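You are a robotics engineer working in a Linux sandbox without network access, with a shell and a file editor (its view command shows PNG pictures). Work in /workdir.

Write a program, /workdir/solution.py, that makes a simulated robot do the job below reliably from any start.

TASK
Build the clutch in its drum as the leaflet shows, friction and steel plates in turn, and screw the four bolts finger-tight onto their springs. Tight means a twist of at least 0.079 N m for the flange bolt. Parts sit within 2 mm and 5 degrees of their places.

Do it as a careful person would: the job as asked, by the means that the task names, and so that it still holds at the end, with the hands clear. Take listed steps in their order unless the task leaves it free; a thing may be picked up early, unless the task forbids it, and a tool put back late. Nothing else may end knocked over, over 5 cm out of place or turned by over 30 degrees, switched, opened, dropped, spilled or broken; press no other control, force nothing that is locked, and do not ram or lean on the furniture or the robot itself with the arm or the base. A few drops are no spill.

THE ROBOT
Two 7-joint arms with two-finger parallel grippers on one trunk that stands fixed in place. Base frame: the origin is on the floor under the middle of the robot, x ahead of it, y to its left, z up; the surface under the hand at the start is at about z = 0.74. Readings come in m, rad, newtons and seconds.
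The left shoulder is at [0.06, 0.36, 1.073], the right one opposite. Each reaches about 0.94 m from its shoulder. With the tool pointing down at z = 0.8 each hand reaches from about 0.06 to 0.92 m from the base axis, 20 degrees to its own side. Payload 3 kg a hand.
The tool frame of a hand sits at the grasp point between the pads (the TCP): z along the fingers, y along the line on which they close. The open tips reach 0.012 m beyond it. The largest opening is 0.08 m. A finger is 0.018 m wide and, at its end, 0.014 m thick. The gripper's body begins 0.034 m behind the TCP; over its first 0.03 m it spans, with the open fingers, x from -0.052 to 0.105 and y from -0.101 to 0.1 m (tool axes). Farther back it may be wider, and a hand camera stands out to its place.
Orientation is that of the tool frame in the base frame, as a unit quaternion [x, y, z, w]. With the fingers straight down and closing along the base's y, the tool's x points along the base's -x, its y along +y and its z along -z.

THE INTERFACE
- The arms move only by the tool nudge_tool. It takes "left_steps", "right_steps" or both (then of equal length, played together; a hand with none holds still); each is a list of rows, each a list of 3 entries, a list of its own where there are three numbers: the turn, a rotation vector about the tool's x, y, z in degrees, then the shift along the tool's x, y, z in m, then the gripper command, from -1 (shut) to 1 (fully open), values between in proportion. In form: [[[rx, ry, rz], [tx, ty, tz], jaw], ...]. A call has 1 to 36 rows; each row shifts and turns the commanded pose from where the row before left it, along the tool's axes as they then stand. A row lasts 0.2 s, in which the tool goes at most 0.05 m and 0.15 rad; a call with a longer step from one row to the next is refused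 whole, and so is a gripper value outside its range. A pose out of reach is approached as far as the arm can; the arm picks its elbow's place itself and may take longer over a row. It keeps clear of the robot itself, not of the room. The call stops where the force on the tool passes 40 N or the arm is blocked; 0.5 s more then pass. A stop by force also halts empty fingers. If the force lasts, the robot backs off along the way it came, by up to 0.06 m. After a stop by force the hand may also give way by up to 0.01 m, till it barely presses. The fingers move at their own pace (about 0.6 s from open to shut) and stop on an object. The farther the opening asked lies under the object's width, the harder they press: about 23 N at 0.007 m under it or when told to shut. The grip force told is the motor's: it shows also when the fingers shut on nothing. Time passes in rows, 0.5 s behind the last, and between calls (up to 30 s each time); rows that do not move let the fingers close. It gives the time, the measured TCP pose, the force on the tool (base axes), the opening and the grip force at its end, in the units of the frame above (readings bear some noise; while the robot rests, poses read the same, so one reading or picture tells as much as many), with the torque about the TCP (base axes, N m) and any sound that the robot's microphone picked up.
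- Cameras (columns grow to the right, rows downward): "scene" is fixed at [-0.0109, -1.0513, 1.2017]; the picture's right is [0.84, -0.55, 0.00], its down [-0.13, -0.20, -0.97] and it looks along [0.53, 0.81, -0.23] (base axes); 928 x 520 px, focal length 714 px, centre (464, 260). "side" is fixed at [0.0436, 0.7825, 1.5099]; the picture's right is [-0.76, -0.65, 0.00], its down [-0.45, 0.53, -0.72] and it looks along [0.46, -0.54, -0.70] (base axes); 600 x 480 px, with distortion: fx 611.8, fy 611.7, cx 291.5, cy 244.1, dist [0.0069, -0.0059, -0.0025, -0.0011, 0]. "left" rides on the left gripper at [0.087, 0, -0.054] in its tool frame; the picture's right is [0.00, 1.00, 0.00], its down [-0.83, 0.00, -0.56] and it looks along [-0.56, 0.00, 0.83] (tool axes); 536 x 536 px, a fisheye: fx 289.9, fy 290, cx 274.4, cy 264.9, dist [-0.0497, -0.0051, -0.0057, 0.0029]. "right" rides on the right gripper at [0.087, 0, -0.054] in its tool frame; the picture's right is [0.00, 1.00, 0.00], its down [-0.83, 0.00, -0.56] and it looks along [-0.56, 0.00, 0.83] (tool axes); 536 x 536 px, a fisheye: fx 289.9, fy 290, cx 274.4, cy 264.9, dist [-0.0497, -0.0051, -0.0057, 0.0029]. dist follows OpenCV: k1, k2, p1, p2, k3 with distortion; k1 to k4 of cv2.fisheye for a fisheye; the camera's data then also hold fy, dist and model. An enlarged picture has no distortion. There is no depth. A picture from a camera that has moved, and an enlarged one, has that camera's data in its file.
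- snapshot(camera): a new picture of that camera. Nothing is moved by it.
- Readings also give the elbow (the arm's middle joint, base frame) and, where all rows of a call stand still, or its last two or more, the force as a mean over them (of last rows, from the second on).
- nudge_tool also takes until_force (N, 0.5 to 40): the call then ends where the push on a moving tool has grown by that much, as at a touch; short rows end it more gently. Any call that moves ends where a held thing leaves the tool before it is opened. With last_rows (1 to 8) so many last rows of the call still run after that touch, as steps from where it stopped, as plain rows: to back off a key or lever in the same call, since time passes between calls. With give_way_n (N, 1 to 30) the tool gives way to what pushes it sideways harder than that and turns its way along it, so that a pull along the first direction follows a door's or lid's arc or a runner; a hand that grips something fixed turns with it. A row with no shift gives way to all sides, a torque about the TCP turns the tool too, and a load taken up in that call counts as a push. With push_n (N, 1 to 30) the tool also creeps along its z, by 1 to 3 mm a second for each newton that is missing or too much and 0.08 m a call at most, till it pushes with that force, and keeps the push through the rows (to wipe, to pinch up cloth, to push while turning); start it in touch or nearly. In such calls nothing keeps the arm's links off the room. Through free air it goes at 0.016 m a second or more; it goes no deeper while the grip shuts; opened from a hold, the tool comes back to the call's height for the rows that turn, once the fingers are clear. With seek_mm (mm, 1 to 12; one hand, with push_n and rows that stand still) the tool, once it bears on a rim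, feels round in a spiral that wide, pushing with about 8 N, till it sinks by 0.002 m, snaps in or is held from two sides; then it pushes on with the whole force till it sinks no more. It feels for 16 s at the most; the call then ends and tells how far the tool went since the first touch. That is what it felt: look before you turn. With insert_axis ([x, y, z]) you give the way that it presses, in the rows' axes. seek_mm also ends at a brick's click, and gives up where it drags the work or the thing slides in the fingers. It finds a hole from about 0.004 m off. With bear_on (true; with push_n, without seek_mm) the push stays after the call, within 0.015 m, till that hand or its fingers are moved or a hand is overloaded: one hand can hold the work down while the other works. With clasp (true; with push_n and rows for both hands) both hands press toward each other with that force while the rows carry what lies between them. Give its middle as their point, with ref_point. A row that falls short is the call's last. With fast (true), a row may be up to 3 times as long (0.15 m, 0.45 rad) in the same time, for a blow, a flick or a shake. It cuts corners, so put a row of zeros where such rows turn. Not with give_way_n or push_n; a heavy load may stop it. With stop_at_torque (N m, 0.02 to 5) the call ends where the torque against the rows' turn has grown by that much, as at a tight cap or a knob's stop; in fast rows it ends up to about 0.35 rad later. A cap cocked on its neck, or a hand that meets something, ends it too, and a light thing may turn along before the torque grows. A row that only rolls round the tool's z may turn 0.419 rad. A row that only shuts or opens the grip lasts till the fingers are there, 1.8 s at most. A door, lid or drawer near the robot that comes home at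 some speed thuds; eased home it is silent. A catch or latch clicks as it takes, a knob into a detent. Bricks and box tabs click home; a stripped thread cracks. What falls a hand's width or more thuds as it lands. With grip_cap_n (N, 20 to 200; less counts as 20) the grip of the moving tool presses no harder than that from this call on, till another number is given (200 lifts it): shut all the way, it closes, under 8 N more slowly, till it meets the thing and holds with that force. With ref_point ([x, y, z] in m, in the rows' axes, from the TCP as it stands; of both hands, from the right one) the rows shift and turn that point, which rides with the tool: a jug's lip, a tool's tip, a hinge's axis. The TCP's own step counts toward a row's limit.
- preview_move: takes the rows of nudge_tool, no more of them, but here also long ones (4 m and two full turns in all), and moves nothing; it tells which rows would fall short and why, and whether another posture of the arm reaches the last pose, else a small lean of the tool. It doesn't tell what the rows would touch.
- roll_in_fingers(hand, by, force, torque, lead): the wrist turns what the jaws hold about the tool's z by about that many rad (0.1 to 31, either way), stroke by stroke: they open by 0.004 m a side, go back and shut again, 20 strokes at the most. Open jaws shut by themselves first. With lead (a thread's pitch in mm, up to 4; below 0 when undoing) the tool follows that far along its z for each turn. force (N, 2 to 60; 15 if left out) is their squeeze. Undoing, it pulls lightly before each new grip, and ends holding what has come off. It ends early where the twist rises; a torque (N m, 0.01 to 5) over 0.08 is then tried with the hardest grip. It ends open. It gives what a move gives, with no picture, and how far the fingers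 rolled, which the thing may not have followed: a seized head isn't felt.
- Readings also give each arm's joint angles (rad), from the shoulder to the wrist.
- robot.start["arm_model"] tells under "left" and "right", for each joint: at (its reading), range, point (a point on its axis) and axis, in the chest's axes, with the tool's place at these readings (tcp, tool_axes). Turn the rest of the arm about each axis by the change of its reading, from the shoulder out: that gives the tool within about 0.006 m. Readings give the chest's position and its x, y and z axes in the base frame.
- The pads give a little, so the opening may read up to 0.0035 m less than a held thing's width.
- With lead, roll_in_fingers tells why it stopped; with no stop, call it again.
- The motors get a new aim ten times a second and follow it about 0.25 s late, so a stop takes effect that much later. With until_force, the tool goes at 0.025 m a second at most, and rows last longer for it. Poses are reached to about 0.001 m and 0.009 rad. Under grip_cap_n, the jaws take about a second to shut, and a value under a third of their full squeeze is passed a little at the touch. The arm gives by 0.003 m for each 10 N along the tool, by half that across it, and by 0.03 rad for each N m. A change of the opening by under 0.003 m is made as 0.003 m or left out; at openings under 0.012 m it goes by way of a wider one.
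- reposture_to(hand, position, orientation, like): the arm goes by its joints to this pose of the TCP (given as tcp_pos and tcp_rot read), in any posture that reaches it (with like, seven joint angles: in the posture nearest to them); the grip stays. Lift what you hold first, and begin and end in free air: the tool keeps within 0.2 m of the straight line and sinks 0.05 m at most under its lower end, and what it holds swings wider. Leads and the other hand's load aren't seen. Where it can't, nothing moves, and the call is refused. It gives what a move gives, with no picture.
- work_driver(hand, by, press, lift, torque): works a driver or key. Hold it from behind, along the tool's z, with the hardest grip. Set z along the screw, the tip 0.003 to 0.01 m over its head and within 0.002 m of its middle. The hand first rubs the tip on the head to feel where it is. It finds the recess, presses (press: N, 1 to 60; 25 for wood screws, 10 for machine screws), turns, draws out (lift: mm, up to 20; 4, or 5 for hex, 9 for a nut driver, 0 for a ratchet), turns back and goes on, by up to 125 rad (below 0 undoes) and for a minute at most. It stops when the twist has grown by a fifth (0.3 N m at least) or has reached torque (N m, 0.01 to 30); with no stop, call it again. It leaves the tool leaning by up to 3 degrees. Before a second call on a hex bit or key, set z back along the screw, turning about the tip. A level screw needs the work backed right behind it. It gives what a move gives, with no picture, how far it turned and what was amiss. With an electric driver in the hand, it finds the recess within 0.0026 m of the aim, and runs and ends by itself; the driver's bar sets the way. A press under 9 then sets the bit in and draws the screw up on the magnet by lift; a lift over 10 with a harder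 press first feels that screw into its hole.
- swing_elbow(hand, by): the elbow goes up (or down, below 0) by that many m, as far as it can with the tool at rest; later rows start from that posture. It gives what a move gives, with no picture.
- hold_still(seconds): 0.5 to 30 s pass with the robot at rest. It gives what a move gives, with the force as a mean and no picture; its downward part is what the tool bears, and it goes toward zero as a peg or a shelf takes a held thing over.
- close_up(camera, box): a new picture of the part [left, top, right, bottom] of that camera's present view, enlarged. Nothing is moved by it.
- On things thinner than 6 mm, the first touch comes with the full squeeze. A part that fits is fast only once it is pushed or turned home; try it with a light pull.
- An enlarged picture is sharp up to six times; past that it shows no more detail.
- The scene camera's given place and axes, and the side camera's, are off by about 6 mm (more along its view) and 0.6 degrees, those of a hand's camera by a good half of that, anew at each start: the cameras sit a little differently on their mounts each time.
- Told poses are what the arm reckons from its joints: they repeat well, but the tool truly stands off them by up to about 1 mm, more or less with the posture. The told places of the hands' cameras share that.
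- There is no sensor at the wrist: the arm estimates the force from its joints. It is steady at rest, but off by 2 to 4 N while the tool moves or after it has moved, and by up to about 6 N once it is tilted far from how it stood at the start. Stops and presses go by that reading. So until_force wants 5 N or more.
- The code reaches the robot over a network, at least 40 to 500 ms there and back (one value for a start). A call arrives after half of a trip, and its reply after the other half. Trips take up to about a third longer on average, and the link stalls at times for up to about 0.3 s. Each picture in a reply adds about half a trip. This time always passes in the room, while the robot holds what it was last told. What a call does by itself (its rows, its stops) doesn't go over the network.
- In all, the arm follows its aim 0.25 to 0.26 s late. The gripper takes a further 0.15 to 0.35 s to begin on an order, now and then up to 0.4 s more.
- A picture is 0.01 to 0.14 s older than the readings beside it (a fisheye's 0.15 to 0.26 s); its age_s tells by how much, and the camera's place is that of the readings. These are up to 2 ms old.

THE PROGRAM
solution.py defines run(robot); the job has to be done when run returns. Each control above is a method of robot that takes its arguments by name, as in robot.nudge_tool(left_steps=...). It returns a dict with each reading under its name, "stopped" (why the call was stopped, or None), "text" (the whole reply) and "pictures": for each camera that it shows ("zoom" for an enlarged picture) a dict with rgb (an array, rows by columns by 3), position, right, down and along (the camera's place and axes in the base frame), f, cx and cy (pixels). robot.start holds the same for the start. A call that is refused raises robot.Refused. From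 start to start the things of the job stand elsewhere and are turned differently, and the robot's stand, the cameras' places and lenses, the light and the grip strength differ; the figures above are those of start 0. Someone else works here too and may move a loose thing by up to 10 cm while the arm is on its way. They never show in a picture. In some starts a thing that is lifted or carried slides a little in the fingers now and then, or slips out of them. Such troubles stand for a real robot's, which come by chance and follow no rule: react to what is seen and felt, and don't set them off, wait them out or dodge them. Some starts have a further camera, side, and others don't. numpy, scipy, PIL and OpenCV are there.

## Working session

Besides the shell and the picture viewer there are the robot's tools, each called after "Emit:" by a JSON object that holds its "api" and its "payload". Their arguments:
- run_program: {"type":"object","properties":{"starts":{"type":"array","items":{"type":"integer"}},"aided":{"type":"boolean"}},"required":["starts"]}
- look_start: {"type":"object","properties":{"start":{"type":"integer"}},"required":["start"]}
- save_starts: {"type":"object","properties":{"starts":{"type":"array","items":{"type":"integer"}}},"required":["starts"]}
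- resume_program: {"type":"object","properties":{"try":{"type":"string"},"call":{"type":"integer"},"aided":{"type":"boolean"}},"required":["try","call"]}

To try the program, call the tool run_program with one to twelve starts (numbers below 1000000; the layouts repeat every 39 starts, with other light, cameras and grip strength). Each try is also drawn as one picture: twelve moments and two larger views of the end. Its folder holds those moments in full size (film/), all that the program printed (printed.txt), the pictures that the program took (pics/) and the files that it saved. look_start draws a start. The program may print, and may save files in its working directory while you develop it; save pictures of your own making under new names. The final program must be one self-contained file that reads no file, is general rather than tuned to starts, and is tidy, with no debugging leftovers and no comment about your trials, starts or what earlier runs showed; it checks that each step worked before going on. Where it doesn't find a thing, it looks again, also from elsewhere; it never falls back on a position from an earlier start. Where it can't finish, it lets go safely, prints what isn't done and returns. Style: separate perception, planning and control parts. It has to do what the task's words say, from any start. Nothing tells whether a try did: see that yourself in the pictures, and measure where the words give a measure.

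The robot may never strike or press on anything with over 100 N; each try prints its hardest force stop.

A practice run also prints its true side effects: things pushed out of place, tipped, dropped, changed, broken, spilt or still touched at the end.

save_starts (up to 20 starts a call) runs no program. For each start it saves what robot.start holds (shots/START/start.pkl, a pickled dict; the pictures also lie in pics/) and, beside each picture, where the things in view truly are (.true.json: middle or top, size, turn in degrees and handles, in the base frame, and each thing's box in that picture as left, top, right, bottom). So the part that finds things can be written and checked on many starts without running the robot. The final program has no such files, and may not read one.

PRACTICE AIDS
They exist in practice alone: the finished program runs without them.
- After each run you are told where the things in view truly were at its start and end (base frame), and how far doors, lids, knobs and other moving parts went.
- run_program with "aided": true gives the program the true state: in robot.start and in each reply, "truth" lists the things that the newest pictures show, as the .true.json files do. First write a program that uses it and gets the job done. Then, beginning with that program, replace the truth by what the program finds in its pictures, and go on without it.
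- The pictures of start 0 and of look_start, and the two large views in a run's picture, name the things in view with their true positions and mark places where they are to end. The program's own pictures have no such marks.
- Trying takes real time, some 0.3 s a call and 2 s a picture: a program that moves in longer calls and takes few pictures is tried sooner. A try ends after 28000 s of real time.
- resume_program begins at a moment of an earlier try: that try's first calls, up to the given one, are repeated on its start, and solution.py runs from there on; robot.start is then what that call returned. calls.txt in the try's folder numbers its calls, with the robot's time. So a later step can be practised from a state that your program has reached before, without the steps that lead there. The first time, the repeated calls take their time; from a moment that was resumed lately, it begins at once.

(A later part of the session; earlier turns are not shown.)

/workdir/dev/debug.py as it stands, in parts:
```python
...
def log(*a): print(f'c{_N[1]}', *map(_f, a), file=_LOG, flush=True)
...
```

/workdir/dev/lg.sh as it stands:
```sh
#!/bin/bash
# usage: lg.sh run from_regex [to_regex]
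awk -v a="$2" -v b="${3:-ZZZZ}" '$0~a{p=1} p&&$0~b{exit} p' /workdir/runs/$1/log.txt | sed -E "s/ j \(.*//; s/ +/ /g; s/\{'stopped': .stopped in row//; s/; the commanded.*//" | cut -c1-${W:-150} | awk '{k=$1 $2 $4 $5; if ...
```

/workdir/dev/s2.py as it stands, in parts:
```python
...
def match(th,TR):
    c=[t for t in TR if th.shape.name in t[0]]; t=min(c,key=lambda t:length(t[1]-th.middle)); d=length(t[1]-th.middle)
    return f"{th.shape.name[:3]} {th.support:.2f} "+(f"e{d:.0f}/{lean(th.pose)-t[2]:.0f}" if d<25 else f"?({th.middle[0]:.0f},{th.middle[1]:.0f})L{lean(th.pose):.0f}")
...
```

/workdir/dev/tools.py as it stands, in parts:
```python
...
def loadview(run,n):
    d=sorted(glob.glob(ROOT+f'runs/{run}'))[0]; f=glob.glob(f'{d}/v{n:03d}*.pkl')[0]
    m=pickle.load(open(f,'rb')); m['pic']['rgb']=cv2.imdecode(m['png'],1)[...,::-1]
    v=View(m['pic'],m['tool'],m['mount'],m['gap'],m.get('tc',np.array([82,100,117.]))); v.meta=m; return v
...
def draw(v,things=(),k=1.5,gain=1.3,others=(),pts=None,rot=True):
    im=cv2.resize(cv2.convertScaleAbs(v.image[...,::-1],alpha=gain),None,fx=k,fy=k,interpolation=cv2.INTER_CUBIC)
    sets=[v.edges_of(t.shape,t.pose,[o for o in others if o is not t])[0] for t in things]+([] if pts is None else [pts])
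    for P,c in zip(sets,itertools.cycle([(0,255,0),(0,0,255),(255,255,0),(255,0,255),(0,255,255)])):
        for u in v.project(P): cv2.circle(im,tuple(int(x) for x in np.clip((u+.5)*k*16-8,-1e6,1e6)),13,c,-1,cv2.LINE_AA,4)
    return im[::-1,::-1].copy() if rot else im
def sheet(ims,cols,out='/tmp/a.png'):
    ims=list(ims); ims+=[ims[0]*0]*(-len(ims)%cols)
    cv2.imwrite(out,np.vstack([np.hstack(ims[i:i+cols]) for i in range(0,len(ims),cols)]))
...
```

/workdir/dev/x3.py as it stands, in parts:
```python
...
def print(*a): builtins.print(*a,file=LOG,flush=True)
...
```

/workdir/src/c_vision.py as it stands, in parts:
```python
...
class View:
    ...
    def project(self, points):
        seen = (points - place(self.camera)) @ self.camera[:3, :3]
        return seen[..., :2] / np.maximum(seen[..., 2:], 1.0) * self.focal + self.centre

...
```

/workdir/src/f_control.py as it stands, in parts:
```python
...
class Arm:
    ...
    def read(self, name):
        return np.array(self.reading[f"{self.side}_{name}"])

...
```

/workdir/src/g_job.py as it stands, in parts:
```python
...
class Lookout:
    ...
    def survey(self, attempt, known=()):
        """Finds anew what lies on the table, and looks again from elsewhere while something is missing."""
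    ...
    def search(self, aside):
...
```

Emit:
{"api": "run_program", "payload": {"starts": [4,5,9,10,11,13,26,37], "aided": true}}

```text
start 4: the program ran to its end; ended at 1317 s after 464 calls; force stops 0; side effects: none; picture: runs/021_start4/film.png
truly, at the start (base frame, m): splined hub middle [0.575, 0.175, 0.763], turned -78.0 degrees; brown friction plate middle [0.606, 0.331, 0.758], turned -90.0 degrees; steel plate middle [0.597, -0.136, 0.758], turned -85.0 degrees; brown friction plate middle [0.606, 0.479, 0.758], turned -76.0 degrees; steel plate middle [0.596, -0.277, 0.758], turned -75.0 degrees; brown friction plate middle [0.758, 0.331, 0.758], turned -62.0 degrees; steel plate middle [0.749, -0.137, 0.758], turned -66.0 degrees; brown friction plate middle [0.758, 0.479, 0.758], turned -48.0 degrees; webbed pressure plate middle [0.78, -0.349, 0.759], turned 17.0 degrees; lifter pin middle [0.812, -0.016, 0.747], turned -86.0 degrees; blue spring middle [0.444, 0.173, 0.753], turned -154.0 degrees; blue spring middle [0.423, -0.091, 0.753], turned 130.0 degrees; blue spring middle [0.799, -0.027, 0.753], turned 177.0 degrees; blue spring middle [0.404, 0.059, 0.753], turned -96.0 degrees; flange bolt middle [0.493, -0.058, 0.754], turned 138.0 degrees; flange bolt middle [0.68, -0.023, 0.754], turned 128.0 degrees
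truly, at the end (base frame, m): splined hub middle [0.747, 0.1, 0.797], turned -90.0 degrees; brown friction plate middle [0.747, 0.1, 0.779], turned 0.0 degrees; steel plate middle [0.748, 0.1, 0.782], turned -1.0 degrees; brown friction plate middle [0.795, 0.205, 0.77], turned -40.0 degrees; steel plate middle [0.596, -0.277, 0.758], turned -75.0 degrees; brown friction plate middle [0.801, 0.205, 0.772], turned -119.0 degrees; steel plate middle [0.747, 0.1, 0.786], turned -60.0 degrees; brown friction plate middle [0.747, 0.1, 0.784], turned -135.0 degrees; webbed pressure plate middle [0.78, -0.349, 0.759], turned 17.0 degrees; lifter pin middle [0.812, -0.016, 0.747], turned -86.0 degrees; blue spring middle [0.444, 0.173, 0.753], turned -154.0 degrees; blue spring middle [0.423, -0.091, 0.753], turned 130.0 degrees; blue spring middle [0.799, -0.027, 0.753], turned 177.0 degrees; blue spring middle [0.404, 0.059, 0.753], turned -96.0 degrees; flange bolt middle [0.493, -0.058, 0.754], turned 138.0 degrees; flange bolt middle [0.68, -0.023, 0.754], turned 128.0 degrees
Setback: the left arm did not arrive: stopped in row 21 (left hand): the held thing left the tool; the commanded pose is now the measured one.
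Setback: the left arm did not arrive: stopped in row 16 (left hand): the held thing left the tool; the commanded pose is now the measured one.
Setback: a friction plate is nowhere to be seen.
Not fitted: friction plate, steel plate, friction plate, lifter pin, pressure plate, spring, spring, spring, spring, bolt, bolt, bolt, bolt.

start 5: the program ran to its end; ended at 1551 s after 676 calls; force stops 0; side effects: none; picture: runs/021_start5/film.png
truly, at the start (base frame, m): splined hub middle [0.632, 0.226, 0.763], turned -84.0 degrees; brown friction plate middle [0.656, 0.381, 0.758], turned -90.0 degrees; steel plate middle [0.58, -0.099, 0.758], turned -84.0 degrees; brown friction plate middle [0.656, 0.529, 0.758], turned -76.0 degrees; steel plate middle [0.581, -0.24, 0.758], turned -74.0 degrees; brown friction plate middle [0.808, 0.381, 0.758], turned -62.0 degrees; steel plate middle [0.732, -0.098, 0.758], turned -65.0 degrees; brown friction plate middle [0.808, 0.529, 0.758], turned -48.0 degrees; webbed pressure plate middle [0.816, -0.275, 0.758], turned -30.0 degrees; lifter pin middle [0.819, 0.038, 0.753], turned -102.0 degrees; blue spring middle [0.466, 0.201, 0.753], turned -165.0 degrees; blue spring middle [0.64, 0.101, 0.762], turned 97.0 degrees; blue spring middle [0.864, 0.192, 0.761], turned -114.0 degrees; blue spring middle [0.751, 0.26, 0.748], turned -2.0 degrees; flange bolt middle [0.662, 0.012, 0.763], turned 3.0 degrees; flange bolt middle [0.518, 0.3, 0.754], turned 14.0 degrees
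truly, at the end (base frame, m): splined hub middle [0.797, 0.15, 0.797], turned -90.0 degrees; brown friction plate middle [0.796, 0.15, 0.784], turned 0.0 degrees; steel plate middle [0.797, 0.15, 0.782], turned 0.0 degrees; brown friction plate middle [0.797, 0.15, 0.779], turned 0.0 degrees; steel plate middle [0.797, 0.15, 0.791], turned -60.0 degrees; brown friction plate middle [0.796, 0.15, 0.793], turned -135.0 degrees; steel plate middle [0.796, 0.15, 0.786], turned 30.0 degrees; brown friction plate middle [0.796, 0.15, 0.788], turned -135.0 degrees; webbed pressure plate middle [0.797, 0.15, 0.806], turned 0.0 degrees; lifter pin middle [0.797, 0.15, 0.804], turned -150.0 degrees; blue spring middle [0.816, 0.169, 0.818], turned 161.0 degrees; blue spring middle [0.815, 0.131, 0.818], turned 98.0 degrees; blue spring middle [0.778, 0.131, 0.818], turned -144.0 degrees; blue spring middle [0.777, 0.169, 0.818], turned -125.0 degrees; flange bolt middle [0.816, 0.169, 0.832], turned 0.0 degrees; flange bolt middle [0.777, 0.169, 0.832], turned 1.0 degrees
Setback: the left arm did not arrive: stopped in row 6 (left hand): the held thing left the tool; the commanded pose is now the measured one.
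Setback: the left arm did not arrive: stopped in row 9 (left hand): the held thing left the tool; the commanded pose is now the measured one.
The clutch is built and its four bolts are tight.

start 9: the program ran to its end; ended at 1697 s after 667 calls; force stops 0; side effects: none; picture: runs/021_start9/film.png
truly, at the start (base frame, m): splined hub middle [0.581, 0.19, 0.763], turned -86.0 degrees; brown friction plate middle [0.593, 0.362, 0.758], turned -90.0 degrees; steel plate middle [0.606, -0.134, 0.758], turned -85.0 degrees; brown friction plate middle [0.593, 0.51, 0.758], turned -76.0 degrees; steel plate middle [0.606, -0.275, 0.758], turned -75.0 degrees; brown friction plate middle [0.745, 0.361, 0.758], turned -62.0 degrees; steel plate middle [0.758, -0.134, 0.758], turned -65.0 degrees; brown friction plate middle [0.745, 0.509, 0.758], turned -48.0 degrees; webbed pressure plate middle [0.82, -0.31, 0.759], turned -93.0 degrees; lifter pin middle [0.497, -0.131, 0.753], turned 99.0 degrees; blue spring middle [0.788, 0.206, 0.748], turned -1.0 degrees; blue spring middle [0.666, 0.005, 0.753], turned 112.0 degrees; blue spring middle [0.726, -0.035, 0.753], turned 88.0 degrees; blue spring middle [0.429, 0.197, 0.753], turned 30.0 degrees; flange bolt middle [0.499, -0.01, 0.754], turned -136.0 degrees; flange bolt middle [0.481, 0.318, 0.754], turned 36.0 degrees
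truly, at the end (base frame, m): splined hub middle [0.747, 0.101, 0.797], turned -1.0 degrees; brown friction plate middle [0.747, 0.1, 0.784], turned 0.0 degrees; steel plate middle [0.747, 0.1, 0.782], turned 0.0 degrees; brown friction plate middle [0.747, 0.1, 0.793], turned 0.0 degrees; steel plate middle [0.747, 0.1, 0.791], turned 0.0 degrees; brown friction plate middle [0.747, 0.1, 0.788], turned -135.0 degrees; steel plate middle [0.747, 0.1, 0.786], turned -60.0 degrees; brown friction plate middle [0.747, 0.1, 0.779], turned -135.0 degrees; webbed pressure plate middle [0.747, 0.101, 0.806], turned -91.0 degrees; lifter pin middle [0.746, 0.101, 0.804], turned 100.0 degrees; blue spring middle [0.728, 0.121, 0.818], turned 123.0 degrees; blue spring middle [0.766, 0.12, 0.818], turned 88.0 degrees; blue spring middle [0.766, 0.082, 0.818], turned 45.0 degrees; blue spring middle [0.727, 0.082, 0.818], turned 28.0 degrees; flange bolt middle [0.727, 0.082, 0.832], turned -121.0 degrees; flange bolt middle [0.728, 0.12, 0.832], turned 59.0 degrees
Setback: the left arm did not arrive: stopped in row 11 (left hand): the held thing left the tool; the commanded pose is now the measured one.
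Setback: the right arm did not arrive: stopped in row 5 (right hand): the held thing left the tool; the commanded pose is now the measured one.
The clutch is built and its four bolts are tight.

start 10: the program ran to its end; ended at 814 s after 360 calls; force stops 0; side effects: none; picture: runs/021_start10/film.png
truly, at the start (base frame, m): splined hub middle [0.528, 0.276, 0.763], turned -83.0 degrees; brown friction plate middle [0.584, 0.471, 0.758], turned -98.0 degrees; steel plate middle [0.601, -0.068, 0.758], turned -84.0 degrees; brown friction plate middle [0.604, 0.617, 0.758], turned -84.0 degrees; steel plate middle [0.602, -0.208, 0.758], turned -75.0 degrees; brown friction plate middle [0.735, 0.45, 0.758], turned -70.0 degrees; steel plate middle [0.753, -0.067, 0.758], turned -65.0 degrees; brown friction plate middle [0.755, 0.596, 0.758], turned -56.0 degrees; webbed pressure plate middle [0.78, -0.214, 0.76], turned 80.0 degrees; lifter pin middle [0.799, 0.274, 0.761], turned -72.0 degrees; blue spring middle [0.681, 0.258, 0.761], turned 27.0 degrees; blue spring middle [0.706, 0.133, 0.761], turned -28.0 degrees; blue spring middle [0.424, 0.035, 0.753], turned -81.0 degrees; blue spring middle [0.624, 0.171, 0.762], turned -37.0 degrees; flange bolt middle [0.619, 0.046, 0.752], turned -175.0 degrees; flange bolt middle [0.808, 0.147, 0.762], turned -110.0 degrees
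truly, at the end (base frame, m): splined hub middle [0.747, 0.2, 0.797], turned -180.0 degrees; brown friction plate middle [0.74, 0.198, 0.807], turned -173.0 degrees; steel plate middle [0.601, -0.068, 0.758], turned -84.0 degrees; brown friction plate middle [0.604, 0.617, 0.758], turned -84.0 degrees; steel plate middle [0.602, -0.208, 0.758], turned -75.0 degrees; brown friction plate middle [0.735, 0.45, 0.758], turned -70.0 degrees; steel plate middle [0.753, -0.067, 0.758], turned -65.0 degrees; brown friction plate middle [0.755, 0.596, 0.758], turned -56.0 degrees; webbed pressure plate middle [0.78, -0.214, 0.76], turned 80.0 degrees; lifter pin middle [0.799, 0.274, 0.761], turned -72.0 degrees; blue spring middle [0.681, 0.258, 0.761], turned 27.0 degrees; blue spring middle [0.706, 0.133, 0.761], turned -28.0 degrees; blue spring middle [0.424, 0.035, 0.753], turned -81.0 degrees; blue spring middle [0.624, 0.171, 0.762], turned -37.0 degrees; flange bolt middle [0.619, 0.046, 0.752], turned -175.0 degrees; flange bolt middle [0.38, -0.1, 0.754], turned -80.0 degrees
Setback: the left arm did not arrive: stopped in row 6 (left hand): the held thing left the tool; the commanded pose is now the measured one.
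Setback: the left arm did not arrive: stopped in row 24 (left hand): the held thing left the tool; the commanded pose is now the measured one.
Setback: a friction plate is nowhere to be seen.
Setback: a friction plate is nowhere to be seen.
Not fitted: friction plate, steel plate, friction plate, steel plate, friction plate, steel plate, friction plate, lifter pin, pressure plate, spring, spring, spring, spring, bolt, bolt, bolt, bolt.

start 11: the program ran to its end; ended at 925 s after 349 calls; force stops 0; side effects: cl lifter is still touched; picture: runs/021_start11/film.png
truly, at the start (base frame, m): splined hub middle [0.617, 0.27, 0.763], turned -178.0 degrees; brown friction plate middle [0.649, 0.434, 0.758], turned -91.0 degrees; steel plate middle [0.641, -0.04, 0.758], turned -87.0 degrees; brown friction plate middle [0.651, 0.582, 0.758], turned -77.0 degrees; steel plate middle [0.636, -0.18, 0.758], turned -77.0 degrees; brown friction plate middle [0.801, 0.431, 0.758], turned -63.0 degrees; steel plate middle [0.793, -0.045, 0.758], turned -67.0 degrees; brown friction plate middle [0.803, 0.579, 0.758], turned -49.0 degrees; webbed pressure plate middle [0.782, -0.272, 0.758], turned 165.0 degrees; lifter pin middle [0.697, 0.118, 0.75], turned 129.0 degrees; blue spring middle [0.506, 0.129, 0.753], turned 31.0 degrees; blue spring middle [0.834, 0.127, 0.761], turned 11.0 degrees; blue spring middle [0.743, 0.304, 0.753], turned 152.0 degrees; blue spring middle [0.804, 0.306, 0.748], turned 1.0 degrees; flange bolt middle [0.716, 0.197, 0.762], turned -11.0 degrees; flange bolt middle [0.544, 0.403, 0.754], turned -48.0 degrees
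truly, at the end (base frame, m): splined hub middle [0.797, 0.201, 0.797], turned 90.0 degrees; brown friction plate middle [0.797, 0.201, 0.779], turned 0.0 degrees; steel plate middle [0.796, 0.201, 0.782], turned 0.0 degrees; brown friction plate middle [0.797, 0.201, 0.788], turned 0.0 degrees; steel plate middle [0.797, 0.2, 0.791], turned 30.0 degrees; brown friction plate middle [0.797, 0.2, 0.793], turned -135.0 degrees; steel plate middle [0.796, 0.2, 0.786], turned 31.0 degrees; brown friction plate middle [0.797, 0.2, 0.784], turned -135.0 degrees; webbed pressure plate middle [0.782, -0.272, 0.758], turned 165.0 degrees; lifter pin middle [0.638, 0.209, 0.89], turned -64.0 degrees; blue spring middle [0.506, 0.129, 0.753], turned 31.0 degrees; blue spring middle [0.381, 0.04, 0.753], turned 71.0 degrees; blue spring middle [0.743, 0.304, 0.753], turned 152.0 degrees; blue spring middle [0.804, 0.306, 0.748], turned 1.0 degrees; flange bolt middle [0.716, 0.197, 0.762], turned -11.0 degrees; flange bolt middle [0.544, 0.403, 0.754], turned -48.0 degrees
Setback: the left arm did not arrive: it fell short.
Setback: the left arm did not arrive: it fell short.
Setback: the left arm did not arrive: it fell short.
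Not fitted: lifter pin, pressure plate, spring, spring, spring, spring, bolt, bolt, bolt, bolt.

start 13: the program ran to its end; ended at 1414 s after 543 calls; force stops 0; side effects: none; picture: runs/021_start13/film.png
truly, at the start (base frame, m): splined hub middle [0.627, 0.282, 0.763], turned -85.0 degrees; brown friction plate middle [0.64, 0.456, 0.758], turned -91.0 degrees; steel plate middle [0.656, -0.035, 0.758], turned -85.0 degrees; brown friction plate middle [0.643, 0.604, 0.758], turned -77.0 degrees; steel plate middle [0.656, -0.175, 0.758], turned -75.0 degrees; brown friction plate middle [0.792, 0.452, 0.758], turned -63.0 degrees; steel plate middle [0.808, -0.035, 0.758], turned -65.0 degrees; brown friction plate middle [0.795, 0.6, 0.758], turned -49.0 degrees; webbed pressure plate middle [0.832, -0.203, 0.76], turned 116.0 degrees; lifter pin middle [0.529, 0.257, 0.753], turned 175.0 degrees; blue spring middle [0.472, 0.265, 0.753], turned -100.0 degrees; blue spring middle [0.861, 0.08, 0.753], turned 60.0 degrees; blue spring middle [0.676, 0.106, 0.762], turned -28.0 degrees; blue spring middle [0.507, -0.059, 0.753], turned -120.0 degrees; flange bolt middle [0.506, 0.158, 0.754], turned -24.0 degrees; flange bolt middle [0.623, 0.055, 0.752], turned -5.0 degrees
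truly, at the end (base frame, m): splined hub middle [0.797, 0.2, 0.797], turned 0.0 degrees; brown friction plate middle [0.797, 0.2, 0.779], turned 0.0 degrees; steel plate middle [0.797, 0.2, 0.782], turned 0.0 degrees; brown friction plate middle [0.797, 0.2, 0.788], turned 0.0 degrees; steel plate middle [0.798, 0.2, 0.791], turned 30.0 degrees; brown friction plate middle [0.797, 0.2, 0.793], turned 45.0 degrees; steel plate middle [0.797, 0.201, 0.786], turned 30.0 degrees; brown friction plate middle [0.797, 0.2, 0.784], turned -135.0 degrees; webbed pressure plate middle [0.798, 0.2, 0.806], turned 90.0 degrees; lifter pin middle [0.798, 0.2, 0.804], turned 175.0 degrees; blue spring middle [0.778, 0.219, 0.818], turned -101.0 degrees; blue spring middle [0.817, 0.181, 0.818], turned 134.0 degrees; blue spring middle [0.779, 0.181, 0.818], turned -30.0 degrees; blue spring middle [0.816, 0.219, 0.818], turned -120.0 degrees; flange bolt middle [0.816, 0.181, 0.832], turned -2.0 degrees; flange bolt middle [0.817, 0.219, 0.832], turned -60.0 degrees
The clutch is built and its four bolts are tight.

start 26: the program ran to its end; ended at 1694 s after 700 calls; force stops 0; side effects: none; picture: runs/021_start26/film.png
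truly, at the start (base frame, m): splined hub middle [0.575, 0.225, 0.763], turned -78.0 degrees; brown friction plate middle [0.528, 0.402, 0.758], turned -86.0 degrees; steel plate middle [0.598, -0.098, 0.758], turned -86.0 degrees; brown friction plate middle [0.519, 0.55, 0.758], turned -72.0 degrees; steel plate middle [0.597, -0.239, 0.758], turned -76.0 degrees; brown friction plate middle [0.68, 0.412, 0.758], turned -58.0 degrees; steel plate middle [0.75, -0.1, 0.758], turned -66.0 degrees; brown friction plate middle [0.671, 0.559, 0.758], turned -44.0 degrees; webbed pressure plate middle [0.803, -0.307, 0.758], turned -30.0 degrees; lifter pin middle [0.675, 0.051, 0.753], turned 152.0 degrees; blue spring middle [0.468, 0.291, 0.753], turned -122.0 degrees; blue spring middle [0.768, 0.04, 0.753], turned -23.0 degrees; blue spring middle [0.81, 0.002, 0.753], turned 163.0 degrees; blue spring middle [0.663, 0.003, 0.753], turned -103.0 degrees; flange bolt middle [0.53, -0.005, 0.747], turned -146.0 degrees; flange bolt middle [0.804, 0.204, 0.762], turned -136.0 degrees
truly, at the end (base frame, m): splined hub middle [0.747, 0.151, 0.797], turned -90.0 degrees; brown friction plate middle [0.747, 0.151, 0.779], turned 0.0 degrees; steel plate middle [0.747, 0.15, 0.782], turned -1.0 degrees; brown friction plate middle [0.747, 0.151, 0.784], turned 90.0 degrees; steel plate middle [0.747, 0.151, 0.791], turned 30.0 degrees; brown friction plate middle [0.747, 0.151, 0.793], turned 45.0 degrees; steel plate middle [0.747, 0.151, 0.786], turned 30.0 degrees; brown friction plate middle [0.747, 0.151, 0.788], turned -135.0 degrees; webbed pressure plate middle [0.746, 0.151, 0.806], turned 0.0 degrees; lifter pin middle [0.746, 0.15, 0.804], turned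 -117.0 degrees; blue spring middle [0.727, 0.17, 0.818], turned -122.0 degrees; blue spring middle [0.766, 0.17, 0.818], turned 87.0 degrees; blue spring middle [0.766, 0.131, 0.818], turned -132.0 degrees; blue spring middle [0.728, 0.131, 0.818], turned -104.0 degrees; flange bolt middle [0.766, 0.17, 0.832], turned -59.0 degrees; flange bolt middle [0.728, 0.131, 0.832], turned 179.0 degrees
Setback: the left arm did not arrive: stopped in row 7 (left hand): the held thing left the tool; the commanded pose is now the measured one.
Setback: the friction plate does not sit in its place.
The clutch is built and its four bolts are tight.

start 37: the program ran to its end; ended at 2281 s after 898 calls; force stops 0; side effects: none; picture: runs/021_start37/film.png
truly, at the start (base frame, m): splined hub middle [0.625, 0.225, 0.763], turned -78.0 degrees; brown friction plate middle [0.553, 0.397, 0.758], turned -92.0 degrees; steel plate middle [0.656, -0.084, 0.758], turned -85.0 degrees; brown friction plate middle [0.557, 0.545, 0.758], turned -78.0 degrees; steel plate middle [0.656, -0.225, 0.758], turned -75.0 degrees; brown friction plate middle [0.705, 0.393, 0.758], turned -64.0 degrees; steel plate middle [0.808, -0.084, 0.758], turned -65.0 degrees; brown friction plate middle [0.709, 0.541, 0.758], turned -50.0 degrees; webbed pressure plate middle [0.838, -0.282, 0.76], turned -5.0 degrees; lifter pin middle [0.729, 0.086, 0.761], turned 103.0 degrees; blue spring middle [0.518, 0.074, 0.753], turned 75.0 degrees; blue spring middle [0.605, 0.108, 0.762], turned -29.0 degrees; blue spring middle [0.79, 0.045, 0.748], turned 179.0 degrees; blue spring middle [0.534, 0.221, 0.753], turned -151.0 degrees; flange bolt middle [0.496, -0.022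, 0.754], turned 99.0 degrees; flange bolt middle [0.835, 0.025, 0.754], turned -60.0 degrees
truly, at the end (base frame, m): splined hub middle [0.797, 0.15, 0.797], turned 0.0 degrees; brown friction plate middle [0.797, 0.151, 0.784], turned 0.0 degrees; steel plate middle [0.798, 0.151, 0.782], turned 0.0 degrees; brown friction plate middle [0.797, 0.15, 0.793], turned 0.0 degrees; steel plate middle [0.797, 0.151, 0.786], turned 0.0 degrees; brown friction plate middle [0.797, 0.151, 0.779], turned 45.0 degrees; steel plate middle [0.797, 0.15, 0.791], turned 31.0 degrees; brown friction plate middle [0.797, 0.15, 0.788], turned -135.0 degrees; webbed pressure plate middle [0.797, 0.15, 0.806], turned 0.0 degrees; lifter pin middle [0.797, 0.15, 0.804], turned 63.0 degrees; blue spring middle [0.816, 0.17, 0.818], turned 74.0 degrees; blue spring middle [0.816, 0.131, 0.818], turned -10.0 degrees; blue spring middle [0.778, 0.169, 0.818], turned -55.0 degrees; blue spring middle [0.778, 0.131, 0.818], turned -150.0 degrees; flange bolt middle [0.816, 0.17, 0.832], turned 29.0 degrees; flange bolt middle [0.778, 0.131, 0.832], turned -138.0 degrees
Setback: the left arm did not arrive: stopped in row 25 (left hand): the held thing left the tool; the commanded pose is now the measured one.
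Setback: the right arm did not arrive: stopped in row 14 (right hand): the held thing left the tool; the commanded pose is now the measured one.
Setback: the spring has moved.
Setback: the left arm did not arrive: stopped in row 9 (left hand): the held thing left the tool; the commanded pose is now the measured one.
The clutch is built and its four bolts are tight.
```

```bash
cd /workdir; cat > dev/brief.sh <<'EOF'
#!/bin/bash
for r in "$@"; do echo "== $r"; grep -E "PART|seek from|SETBACK|EASE|pick |CRASH|DONE|SURVEY|REFUSED" /workdir/runs/$r/log.txt | awk '
$2=="PART"{printf "| %s#%s ",substr($4,1,3),$3; next}
$2=="pick"{ if($6>9 || $4=="right" && $3!="pre") printf "%s:%s:c%.0f%s%s ",$3,substr($4,1,1),$6,($0~/firm/?"":"GRAB"),($0~/seat/?"":">rest"); next}
$2=="seek"{printf "seek "; next}
$2=="EASE"{printf "EASE@%s ",$1; next}
$2=="SURVEY"{printf "survey(%d) ",NF-6; next}
$2=="SETBACK"{ if($0~/left the tool/) printf "DROP@%s ",$1; else {c=$1; $1="";$2=""; printf "[%s%s] ",c,substr($0,2,70)}; next}
{printf "%s ",$0}'; echo; done
EOF
chmod +x dev/brief.sh; dev/brief.sh 021_start{4,5,9,10,11,13,26,37}
```

```text
== 021_start4
survey(18) | hub#0 | fri#1 | ste#2 EASE@c134 | fri#3 | ste#4 ste:r:c6 | fri#5 DROP@c207 survey(13) | fri#5 DROP@c358 survey(12) | fri#5 [c461 a friction plate is nowhere to be seen] c464 DONE left 13 t 1316.90 
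== 021_start5
survey(18) | hub#0 spr:l:c20>rest | fri#1 DROP@c117 survey(17) | fri#1 | ste#2 | fri#3 | ste#4 | fri#5 | ste#6 ste:l:c9 | fri#7 | lif#8 lif:r:c15>rest | pre#9 pre:r:c11>rest | spr#10 spr:l:c14 | spr#11 DROP@c460 survey(7) | spr#11 | spr#12 | spr#13 | bol#14 | bol#15 | bol#16 | bol#17 c676 DONE left 0 t 1550.70 
== 021_start9
survey(18) | hub#0 DROP@c70 survey(18) | hub#0 | fri#1 | ste#2 | fri#3 | ste#4 ste:r:c6 | fri#5 | ste#6 ste:r:c9 DROP@c271 survey(12) | ste#6 EASE@c342 | fri#7 | lif#8 | pre#9 | spr#10 spr:l:c37GRAB>rest spr:l:c11 | spr#11 | spr#12 | spr#13 | bol#14 | bol#15 | bol#16 seek | bol#17 c667 DONE left 0 t 1696.60 
== 021_start10
survey(18) | hub#0 bol:l:c10>rest DROP@c86 survey(18) | hub#0 | fri#1 DROP@c156 survey(16) | fri#1 [c260 a friction plate is nowhere to be seen] survey(16) | fri#1 [c357 a friction plate is nowhere to be seen] c360 DONE left 17 t 814.00 
== 021_start11
survey(18) | hub#0 spr:l:c15>rest | fri#1 | ste#2 | fri#3 | ste#4 | fri#5 | ste#6 ste:l:c10 | fri#7 | lif#8 lif:l:c36GRAB>rest lif:l:c27>rest [c342 the left arm did not arrive: it fell short] [c344 the left arm did not arrive: it fell short] [c346 the left arm did not arrive: it fell short] [c348 the left arm did not arrive: it fell short] [c349 the left arm did not arrive: it fell short] c349 DONE left 10 t 924.60 
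== 021_start13
survey(18) | hub#0 | fri#1 | ste#2 | fri#3 | ste#4 | fri#5 | ste#6 ste:l:c10 | fri#7 | lif#8 | pre#9 pre:r:c11>rest | spr#10 | spr#11 | spr#12 | spr#13 spr:l:c10 | bol#14 | bol#15 | bol#16 | bol#17 c543 DONE left 0 t 1414.20 
== 021_start26
survey(18) | hub#0 | fri#1 | ste#2 DROP@c125 survey(16) | ste#2 EASE@c195 | fri#3 [c233 the friction plate does not sit in its place] survey(15) | fri#3 fri:l:c11 | ste#4 | fri#5 | ste#6 | fri#7 | lif#8 | pre#9 pre:r:c10>rest | spr#10 | spr#11 | spr#12 | spr#13 | bol#14 | bol#15 | bol#16 bol:l:c9 | bol#17 bol:l:c15 c700 DONE left 0 t 1693.90 
== 021_start37
survey(18) | hub#0 spr:l:c31GRAB>rest | fri#1 | ste#2 EASE@c152 | fri#3 DROP@c176 survey(15) | fri#3 | ste#4 EASE@c340 | fri#5 | ste#6 ste:r:c11>rest EASE@c426 | fri#7 | lif#8 | pre#9 pre:r:c10>rest DROP@c499 survey(9) | pre#9 | spr#10 spr:l:c11 [c567 the spring has moved] survey(8) | spr#10 spr:l:c10 | spr#11 | spr#12 | spr#13 | bol#14 | bol#15 DROP@c740 survey(3) | bol#15 | bol#16 bol:l:c11 | bol#17 bol:l:c26GRAB>rest bol:l:c17 c898 DONE left 0 t 2281.10 
```

```bash
cd /workdir; cat > /tmp/t.py <<'EOF'
import glob,re
for d in sorted(glob.glob('/workdir/runs/021_*')+glob.glob('/workdir/runs/018_*')+glob.glob('/workdir/runs/01[67]_*')):
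    try: L=open(d+'/log.txt').read().split('\n'); T={int(l.split()[0]):float(l.split()[1]) for l in open(d+'/calls.txt') if l[0].isdigit()}
    except Exception as e: continue
    out=[]; n=0
    for l in L:
        w=l.split()
        if len(w)<2 or not re.match(r'c\d+',w[0]): continue
        c=int(w[0][1:])
        if w[1]=='held': held=c; n+=1
        if 'left the tool' in l and w[1]=='!': out.append(f"DROP#{n} +{c-held}calls row{re.search(r'row (\d+)',l)[1]} {T.get(c,0)-T.get(held-1,0):.1f}s")
        if w[1]=='slid':
            v=[float(x) for x in re.search(r'\((.*)\)',l)[1].split()]
            if max(map(abs,v[:3]))>1.8: out.append(f'slid#{n}{v}')
    print(d.split('/')[-1],n,*out)
EOF
python /tmp/t.py
```

```text
016_start0 8
017_start0 10 slid#5[-5.3, 0.0, 4.2, -0.1, -2.0, -0.0] slid#6[-2.5, -0.1, 1.7, 0.1, -8.8, -0.0] slid#7[0.6, 0.0, 3.9, -0.1, -0.5, 0.0]
018_start10 5
018_start11 5
018_start13 0
018_start15 9
018_start20 9
018_start26 0
018_start3 20 slid#11[0.5, 0.0, 3.6, 0.5, -0.2, 2.7] DROP#12 +1calls row5 3.7s slid#20[1.0, 0.2, -2.2, -0.1, -2.7, -0.0] slid#20[-1.1, -0.2, 3.6, 0.2, 0.2, 0.0]
018_start31 20
018_start4 8 slid#6[-0.3, 0.2, 3.1, -0.6, -0.1, 0.4]
018_start5 1
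018_start9 5
021_start10 3 DROP#1 +19calls row6 48.0s DROP#3 +1calls row24 7.2s
021_start11 12
021_start13 19
021_start26 21 DROP#3 +1calls row7 3.9s slid#5[-0.5, 0.2, 2.9, -1.1, -1.0, -0.1] DROP#5 +6calls row5 15.2s
021_start37 24 slid#4[-0.2, 0.2, 2.7, 3.9, 0.1, 0.2] DROP#5 +1calls row25 7.6s slid#7[0.2, 0.2, 2.2, 3.0, 0.0, -0.2] slid#10[0.0, -0.1, 4.0, 6.2, 0.3, 0.2] DROP#13 +1calls row14 5.7s DROP#20 +1calls row9 4.3s
021_start4 7 DROP#6 +1calls row21 7.2s DROP#7 +1calls row16 6.1s
021_start5 22 DROP#2 +25calls row6 55.8s DROP#15 +1calls row9 4.3s
021_start9 20 DROP#1 +1calls row11 5.0s DROP#7 +25calls row5 75.0s slid#11[0.7, 0.2, 2.9, -0.1, -0.3, 0.0] slid#19[1.7, 0.6, -2.4, -1.2, -1.4, 0.0]
```

```bash
cd /workdir; W=120 dev/lg.sh 021_start10 "^c156" "^c200" | head -20; W=120 dev/lg.sh 021_start4 "^c358" "^c400" | head;  W=120 dev/lg.sh 021_start26 "PART 3" "^c242" | tail -n +5 | head -20
```

```text
c156 ! nudge_tool  24 (left hand): the held thing left the tool
c156 SETBACK the left arm did not arrive: stopped in row 24 (left hand): the held thing left the tool
c165 fit 211 fricti [76, 77] (742.4 196.2 802.2 6.1 0.5) s 0.23 err(2.4 -1.8 -3.3) T6
c165 seated False
c198 fit 311 spring [101, 102] (706.0 133.2 747.5 0.0 0.3) s 0.65 err(-0.0 0.1 -0.5) T0
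c202 fit 314 bolt [103, 104] (619.0 37.7 740.5 154.7 39.1) s 0.84 err(-0.7 0.4 -0.7) T39
c260 SURVEY level 740.14 rails 7 fri(604,615,L0,0.86) fri(734,449,L2,0.84) ste(603,-211,L0,0.83) ste(750,-66,L1,0.82) st
c260 PART 1 friction plate t 557.10 cpu 308.92
c260 SETBACK a friction plate is nowhere to be seen
c266 fit 337 fricti [151, 152] (742.2 197.8 808.8 6.0 1.0) s 0.26 err(2.2 -0.2 3.3) T6
c266 seated False
c299 fit 421 bolt [176, 177] (621.2 43.2 737.9 -139.7 23.0) s 0.51 err(-0.2 2.0 -1.3) T39
c357 SURVEY level 740.14 rails 7 ste(599,-68,L0,0.84) fri(735,448,L2,0.83) ste(600,-208,L0,0.81) pre(779,-215,L0,0.80) s
c357 PART 1 friction plate t 777.50 cpu 482.63
c357 SETBACK a friction plate is nowhere to be seen
c360 DONE left 17 t 814.00
c358 ! nudge_tool  16 (left hand): the held thing left the tool
c358 SETBACK the left arm did not arrive: stopped in row 16 (left hand): the held thing left the tool
c368 fit 289 fricti [166, 167] (748.7 100.5 810.3 3.1 0.4) s 0.16 err(1.7 0.5 27.8) T0
c368 seated False
c399 fit 307 fricti [191] (800.2 204.3 770.6 62.5 29.1) s 0.84 err(-0.6 -0.0 -0.1) T29
c403 fit 374 lifter [192, 193] (811.6 -4.4 751.0 -84.5 107.7) s 0.69 err(0.5 -0.8 0.0) T108
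c461 SURVEY level 740.43 rails 7 ste(594,-277,L0,0.81) pre(781,-351,L4,0.57) fri(800,205,L29,0.84) spr(421,-91,L1,0.82) 
c461 PART 5 friction plate t 1278.80 cpu 558.46
c461 SETBACK a friction plate is nowhere to be seen
c464 DONE left 13 t 1316.90
c215 feel l miss (-0.6 -0.3 0.4) F (0.3 0.5 -0.2)
c217 held gap 17.20
c219 fit 214 fricti [92] (746.7 150.6 829.0 0.1 1.4) s 0.70 err(-0.3 0.6 -0.5) T2
c219 slid (-0.5 0.2 2.9 -1.1 -1.0 -0.1)
c220 fit 215 drum [93] (747.1 150.3 740.6 0.3 0.0) s 0.62 
c220 play -0.32 -0.15 -90.19
c223 ! nudge_tool  5 (left hand): the held thing left the tool
c225 feel l miss (-0.3 0.3 -0.3) F (0.6 1.4 0.6)
c225 let go (746.7 150.6 809.4 0.2 0.2) tool (0.2 1.5)
c233 fit 218 fricti [94, 95] (741.7 150.2 797.8 9.2 0.4) s 0.16 err(-6.3 -0.9 20.3) T0
c233 seated False
c233 SETBACK the friction plate does not sit in its place
c239 fit 221 fricti [96, 97] (741.7 148.4 797.7 27.1 0.9) s 0.17 err(-6.4 -2.6 20.2) T0
c239 seated False
c270 fit 245 fricti [121] (789.4 159.7 805.8 57.4 13.0) s 0.81 err(-0.2 -0.2 0.3) T13
c274 fit 314 bolt [122, 123] (528.7 7.3 741.7 -31.5 68.2) s 0.71 err(-0.9 -0.6 -0.1) T68
c279 fit 317 bolt [124, 125] (803.6 204.4 747.7 13.9 0.3) s 0.69 err(-0.3 0.4 -0.4) T0
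c283 fit 320 spring [126, 127] (768.4 40.3 739.0 0.0 0.7) s 0.68 err(0.4 0.1 -1.0) T0
c288 fit 323 spring [128, 129] (467.4 290.6 740.3 -0.0 0.7) s 0.53 err(-0.5 -0.4 0.3) T0
c288 SURVEY level 740.33 rails 7 fri(681,413,L2,0.76) fri(671,560,L0,0.75) ste(596,-239,L0,0.73) ste(750,-101,L0,0.69) p
```

```bash
cd /workdir; cat > /tmp/t.py <<'EOF'
exec(open('/workdir/dev/tools.py').read())
def crop(run,n,xy):
    v=loadview(run,n); u=v.project(np.array([*xy,780.])).astype(int); im=draw(v,k=1,rot=False); im=cv2.copyMakeBorder(im,300,300,300,300,0)[u[1]+100:u[1]+500,u[0]+100:u[0]+500]; return cv2.resize(im,(536,536))
def f(run,n): return cv2.resize(draw(loadview(run,n),k=1),(536,536))
for run,rg in (('021_start10',range(95,101)),('021_start4',range(186,192))):
    print([(n,tuple(loadview(run,n).size)) for n in rg])
sheet([f('021_start10',76),crop('021_start10',98,(747,200)),f('021_start10',99),f('021_start4',191),crop('021_start4',188,(780,170)),f('021_start4',189)],3)
EOF
python /tmp/t.py
```

```text
[(95, (np.int64(536), np.int64(536))), (96, (np.int64(536), np.int64(536))), (97, (np.int64(536), np.int64(536))), (98, (np.int64(867), np.int64(1173))), (99, (np.int64(536), np.int64(536))), (100, (np.int64(536), np.int64(536)))]
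[(186, (np.int64(536), np.int64(536))), (187, (np.int64(536), np.int64(536))), (188, (np.int64(867), np.int64(1173))), (189, (np.int64(536), np.int64(536))), (190, (np.int64(536), np.int64(536))), (191, (np.int64(536), np.int64(536)))]
```

View /tmp/a.png

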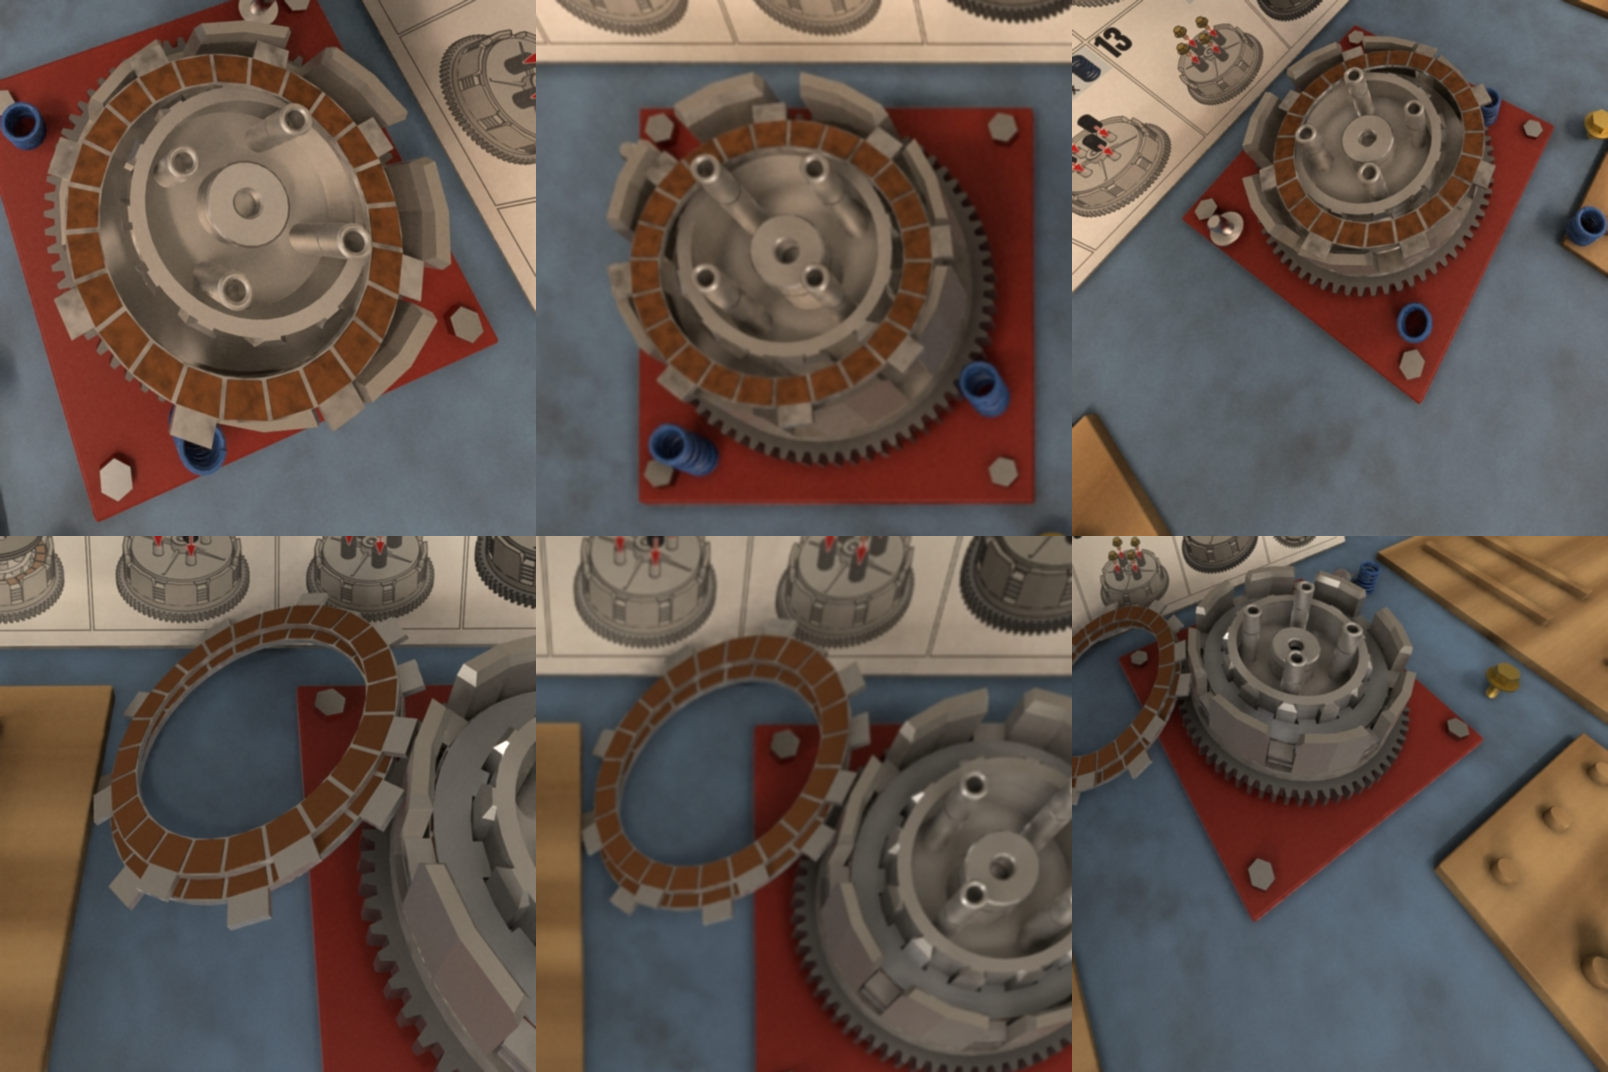

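```bash
cd /workdir; awk '/PART 8/{p=1} p' runs/021_start11/log.txt | sed -E 's/ +/ /g' | cut -c1-200 | head -40; sed -n 340,346p runs/021_start11/calls.txt | cut -c1-200;  grep -h -B9 EASE runs/021_*/log.txt | grep -E "pick|play|let go|EASE|drum" | sed -E 's/ +/ /g' | cut -c1-120
```

```text
c290 PART 8 lifter pin t 742.50 cpu 148.90
c295 fit 179 lifter [93, 94] (708.2 122.1 746.2 -161.3 77.2) s 0.60 err(-0.7 -0.1 -1.0) T77
c295 fit 180 lifter [93, 94] (708.2 121.9 746.0 -161.7 76.4) s 0.58 err(-0.8 -0.1 -0.9) T77
c295 fit 181 lifter [93, 94] (708.3 122.1 746.2 -161.3 77.2) s 0.60 err(-0.7 -0.1 -1.0) T77
c295 pick lif left cost 36.00 grasp 23.74 w 16.95 (689.3 119.2 759.6 0.0 0.0) -> (371.2 180.7 760.0 0.0 0.0)
c297 fit 182 lifter [95] (707.5 122.3 746.4 -161.3 77.2) s 0.93 err(-1.5 0.2 -0.8) T77
c300 feel l miss (0.2 0.2 1.4) F (-1.1 0.3 2.9) j (0.4 0.8 -0.1 1.7 0.1 0.6 0.3)
c302 held gap 6.60
c304 feel l miss (-0.4 0.3 1.1) F (-0.1 -1.0 2.0) j (0.6 0.3 -0.0 2.8 0.1 0.0 0.5)
c304 let go (389.8 183.8 744.7 -161.1 77.2) tool (0.3 0.4)
c311 fit 183 lifter [96, 97] (395.6 184.2 743.8 -160.7 76.4) s 0.22 err(6.7 -3.0 -0.1) T108
c311 fit 184 lifter [96, 97] (388.2 186.6 750.8 -161.5 108.2) s 0.66 err(-0.6 -0.3 -0.3) T108
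c311 fit 185 lifter [96, 97] (388.2 186.6 750.8 -161.5 108.2) s 0.66 err(-0.6 -0.3 -0.3) T108
c311 pick lif left cost 26.51 grasp 8.00 w 18 firm (377.3 183.0 755.5 18.4 28.2) -> (386.3 180.0 754.6 -0.0 28.0)
c314 fit 186 lifter [98] (388.5 186.7 751.2 -161.6 108.0) s 0.85 err(-0.2 -0.2 0.2) T108
c317 feel l miss (0.4 -0.0 -0.5) F (-0.3 -1.3 -0.9) j (1.9 0.9 -0.8 2.5 2.3 0.1 -0.7)
c319 held gap 16.60
c321 fit 187 lifter [99] (387.8 179.8 767.3 0.3 50.9) s 0.94 err(-0.3 -0.3 0.5) T51
c321 slid (-0.0 -0.0 0.4 -0.0 0.9 -0.3)
c324 ! nudge_tool {'stopped': "stopped in row 3 (left hand): the force on the tool changed by as much as was asked; the commanded pose now lies on the row's line, as far along as the tool got", 'stopp
c324 feel l miss (0.2 0.2 0.9) F (-1.7 0.2 1.7) j (1.3 0.6 -0.8 2.4 0.8 0.9 -0.2)
c324 let go (388.9 180.2 742.9 -0.2 51.8) tool (-0.1 27.3)
c332 fit 188 lifter [100, 101] (389.1 180.1 742.6 -0.4 49.3) s 0.65 err(0.2 0.1 0.1) T50
c332 fit 189 lifter [100, 101] (389.0 180.1 742.5 -179.9 49.5) s 0.67 err(0.1 0.1 -0.1) T50
c332 fit 190 lifter [100, 101] (389.0 180.1 742.5 -180.0 49.4) s 0.66 err(0.2 0.1 -0.1) T50
c332 pick lif left cost 3.68 grasp 0.42 w 7.90 firm seat (369.6 180.1 759.6 -180.0 44.4) -> (795.9 200.2 816.3 0.2 5.0)
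c334 fit 191 lifter [102] (389.0 180.3 742.0 -179.9 49.5) s 0.78 err(0.1 0.2 -0.6) T50
c338 feel l miss (-0.9 -0.4 0.4) F (-0.7 -0.2 -1.2) j (1.2 0.4 -0.5 2.7 -2.5 0.6 0.1)
c340 held gap 7.00
c342 SETBACK the left arm did not arrive: it fell short
c344 SETBACK the left arm did not arrive: it fell short
c346 SETBACK the left arm did not arrive: it fell short
c348 SETBACK the left arm did not arrive: it fell short
c349 SETBACK the left arm did not arrive: it fell short
c349 DONE left 10 t 924.60
340 906.0 s nudge_tool
341 914.3 s nudge_tool
342 915.8 s nudge_tool
343 917.0 s nudge_tool
344 918.2 s nudge_tool
345 919.4 s nudge_tool
346 920.6 s nudge_tool
c180 fit 207 drum [85] (746.8 150.0 740.7 0.3 0.0) s 0.61 
c180 play -0.32 -0.15 -90.19
c188 let go (747.1 149.6 809.7 179.7 0.3) tool (-0.3 0.6)
c195 EASE (746.9 149.8 792.9 179.5 12.8) high 144.89
c136 fit 119 drum [55] (797.0 150.0 740.1 -0.1 0.0) s 0.72 
c136 play -0.25 -0.37 0.14
c144 let go (796.4 149.7 810.0 -179.8 0.1) tool (0.3 4.4)
c152 EASE (796.4 149.9 792.3 179.9 13.2) high -51.26
c325 fit 275 drum [140] (797.1 150.5 740.1 -0.1 0.0) s 0.72 
c325 play -0.24 -0.41 0.09
c333 let go (796.6 150.3 809.7 179.9 0.1) tool (-0.3 10.3)
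c340 EASE (796.5 149.6 792.4 -180.0 9.0) high -28.99
c411 fit 293 drum [157] (796.8 150.1 740.3 -0.1 0.0) s 0.73 
c411 play -0.20 -0.30 0.08
c419 let go (796.5 149.6 810.1 -179.7 0.5) tool (0.3 5.9)
c426 EASE (796.2 149.5 794.9 -179.7 6.6) high -15.72
c118 fit 114 drum [52] (747.0 100.0 740.8 0.1 0.0) s 0.66 
c118 play 0.33 -0.37 -90.15
c126 let go (747.1 99.2 810.2 179.8 0.5) tool (-0.2 0.4)
c134 EASE (747.2 99.6 793.0 179.9 13.7) high 44.29
c327 fit 339 drum [135] (747.1 100.0 740.4 -0.1 0.0) s 0.69 
c327 play 0.20 0.25 -0.29
c335 let go (747.1 99.9 810.4 179.8 0.4) tool (-0.1 9.8)
c342 EASE (747.2 100.0 794.9 179.8 6.6) high 58.61
```

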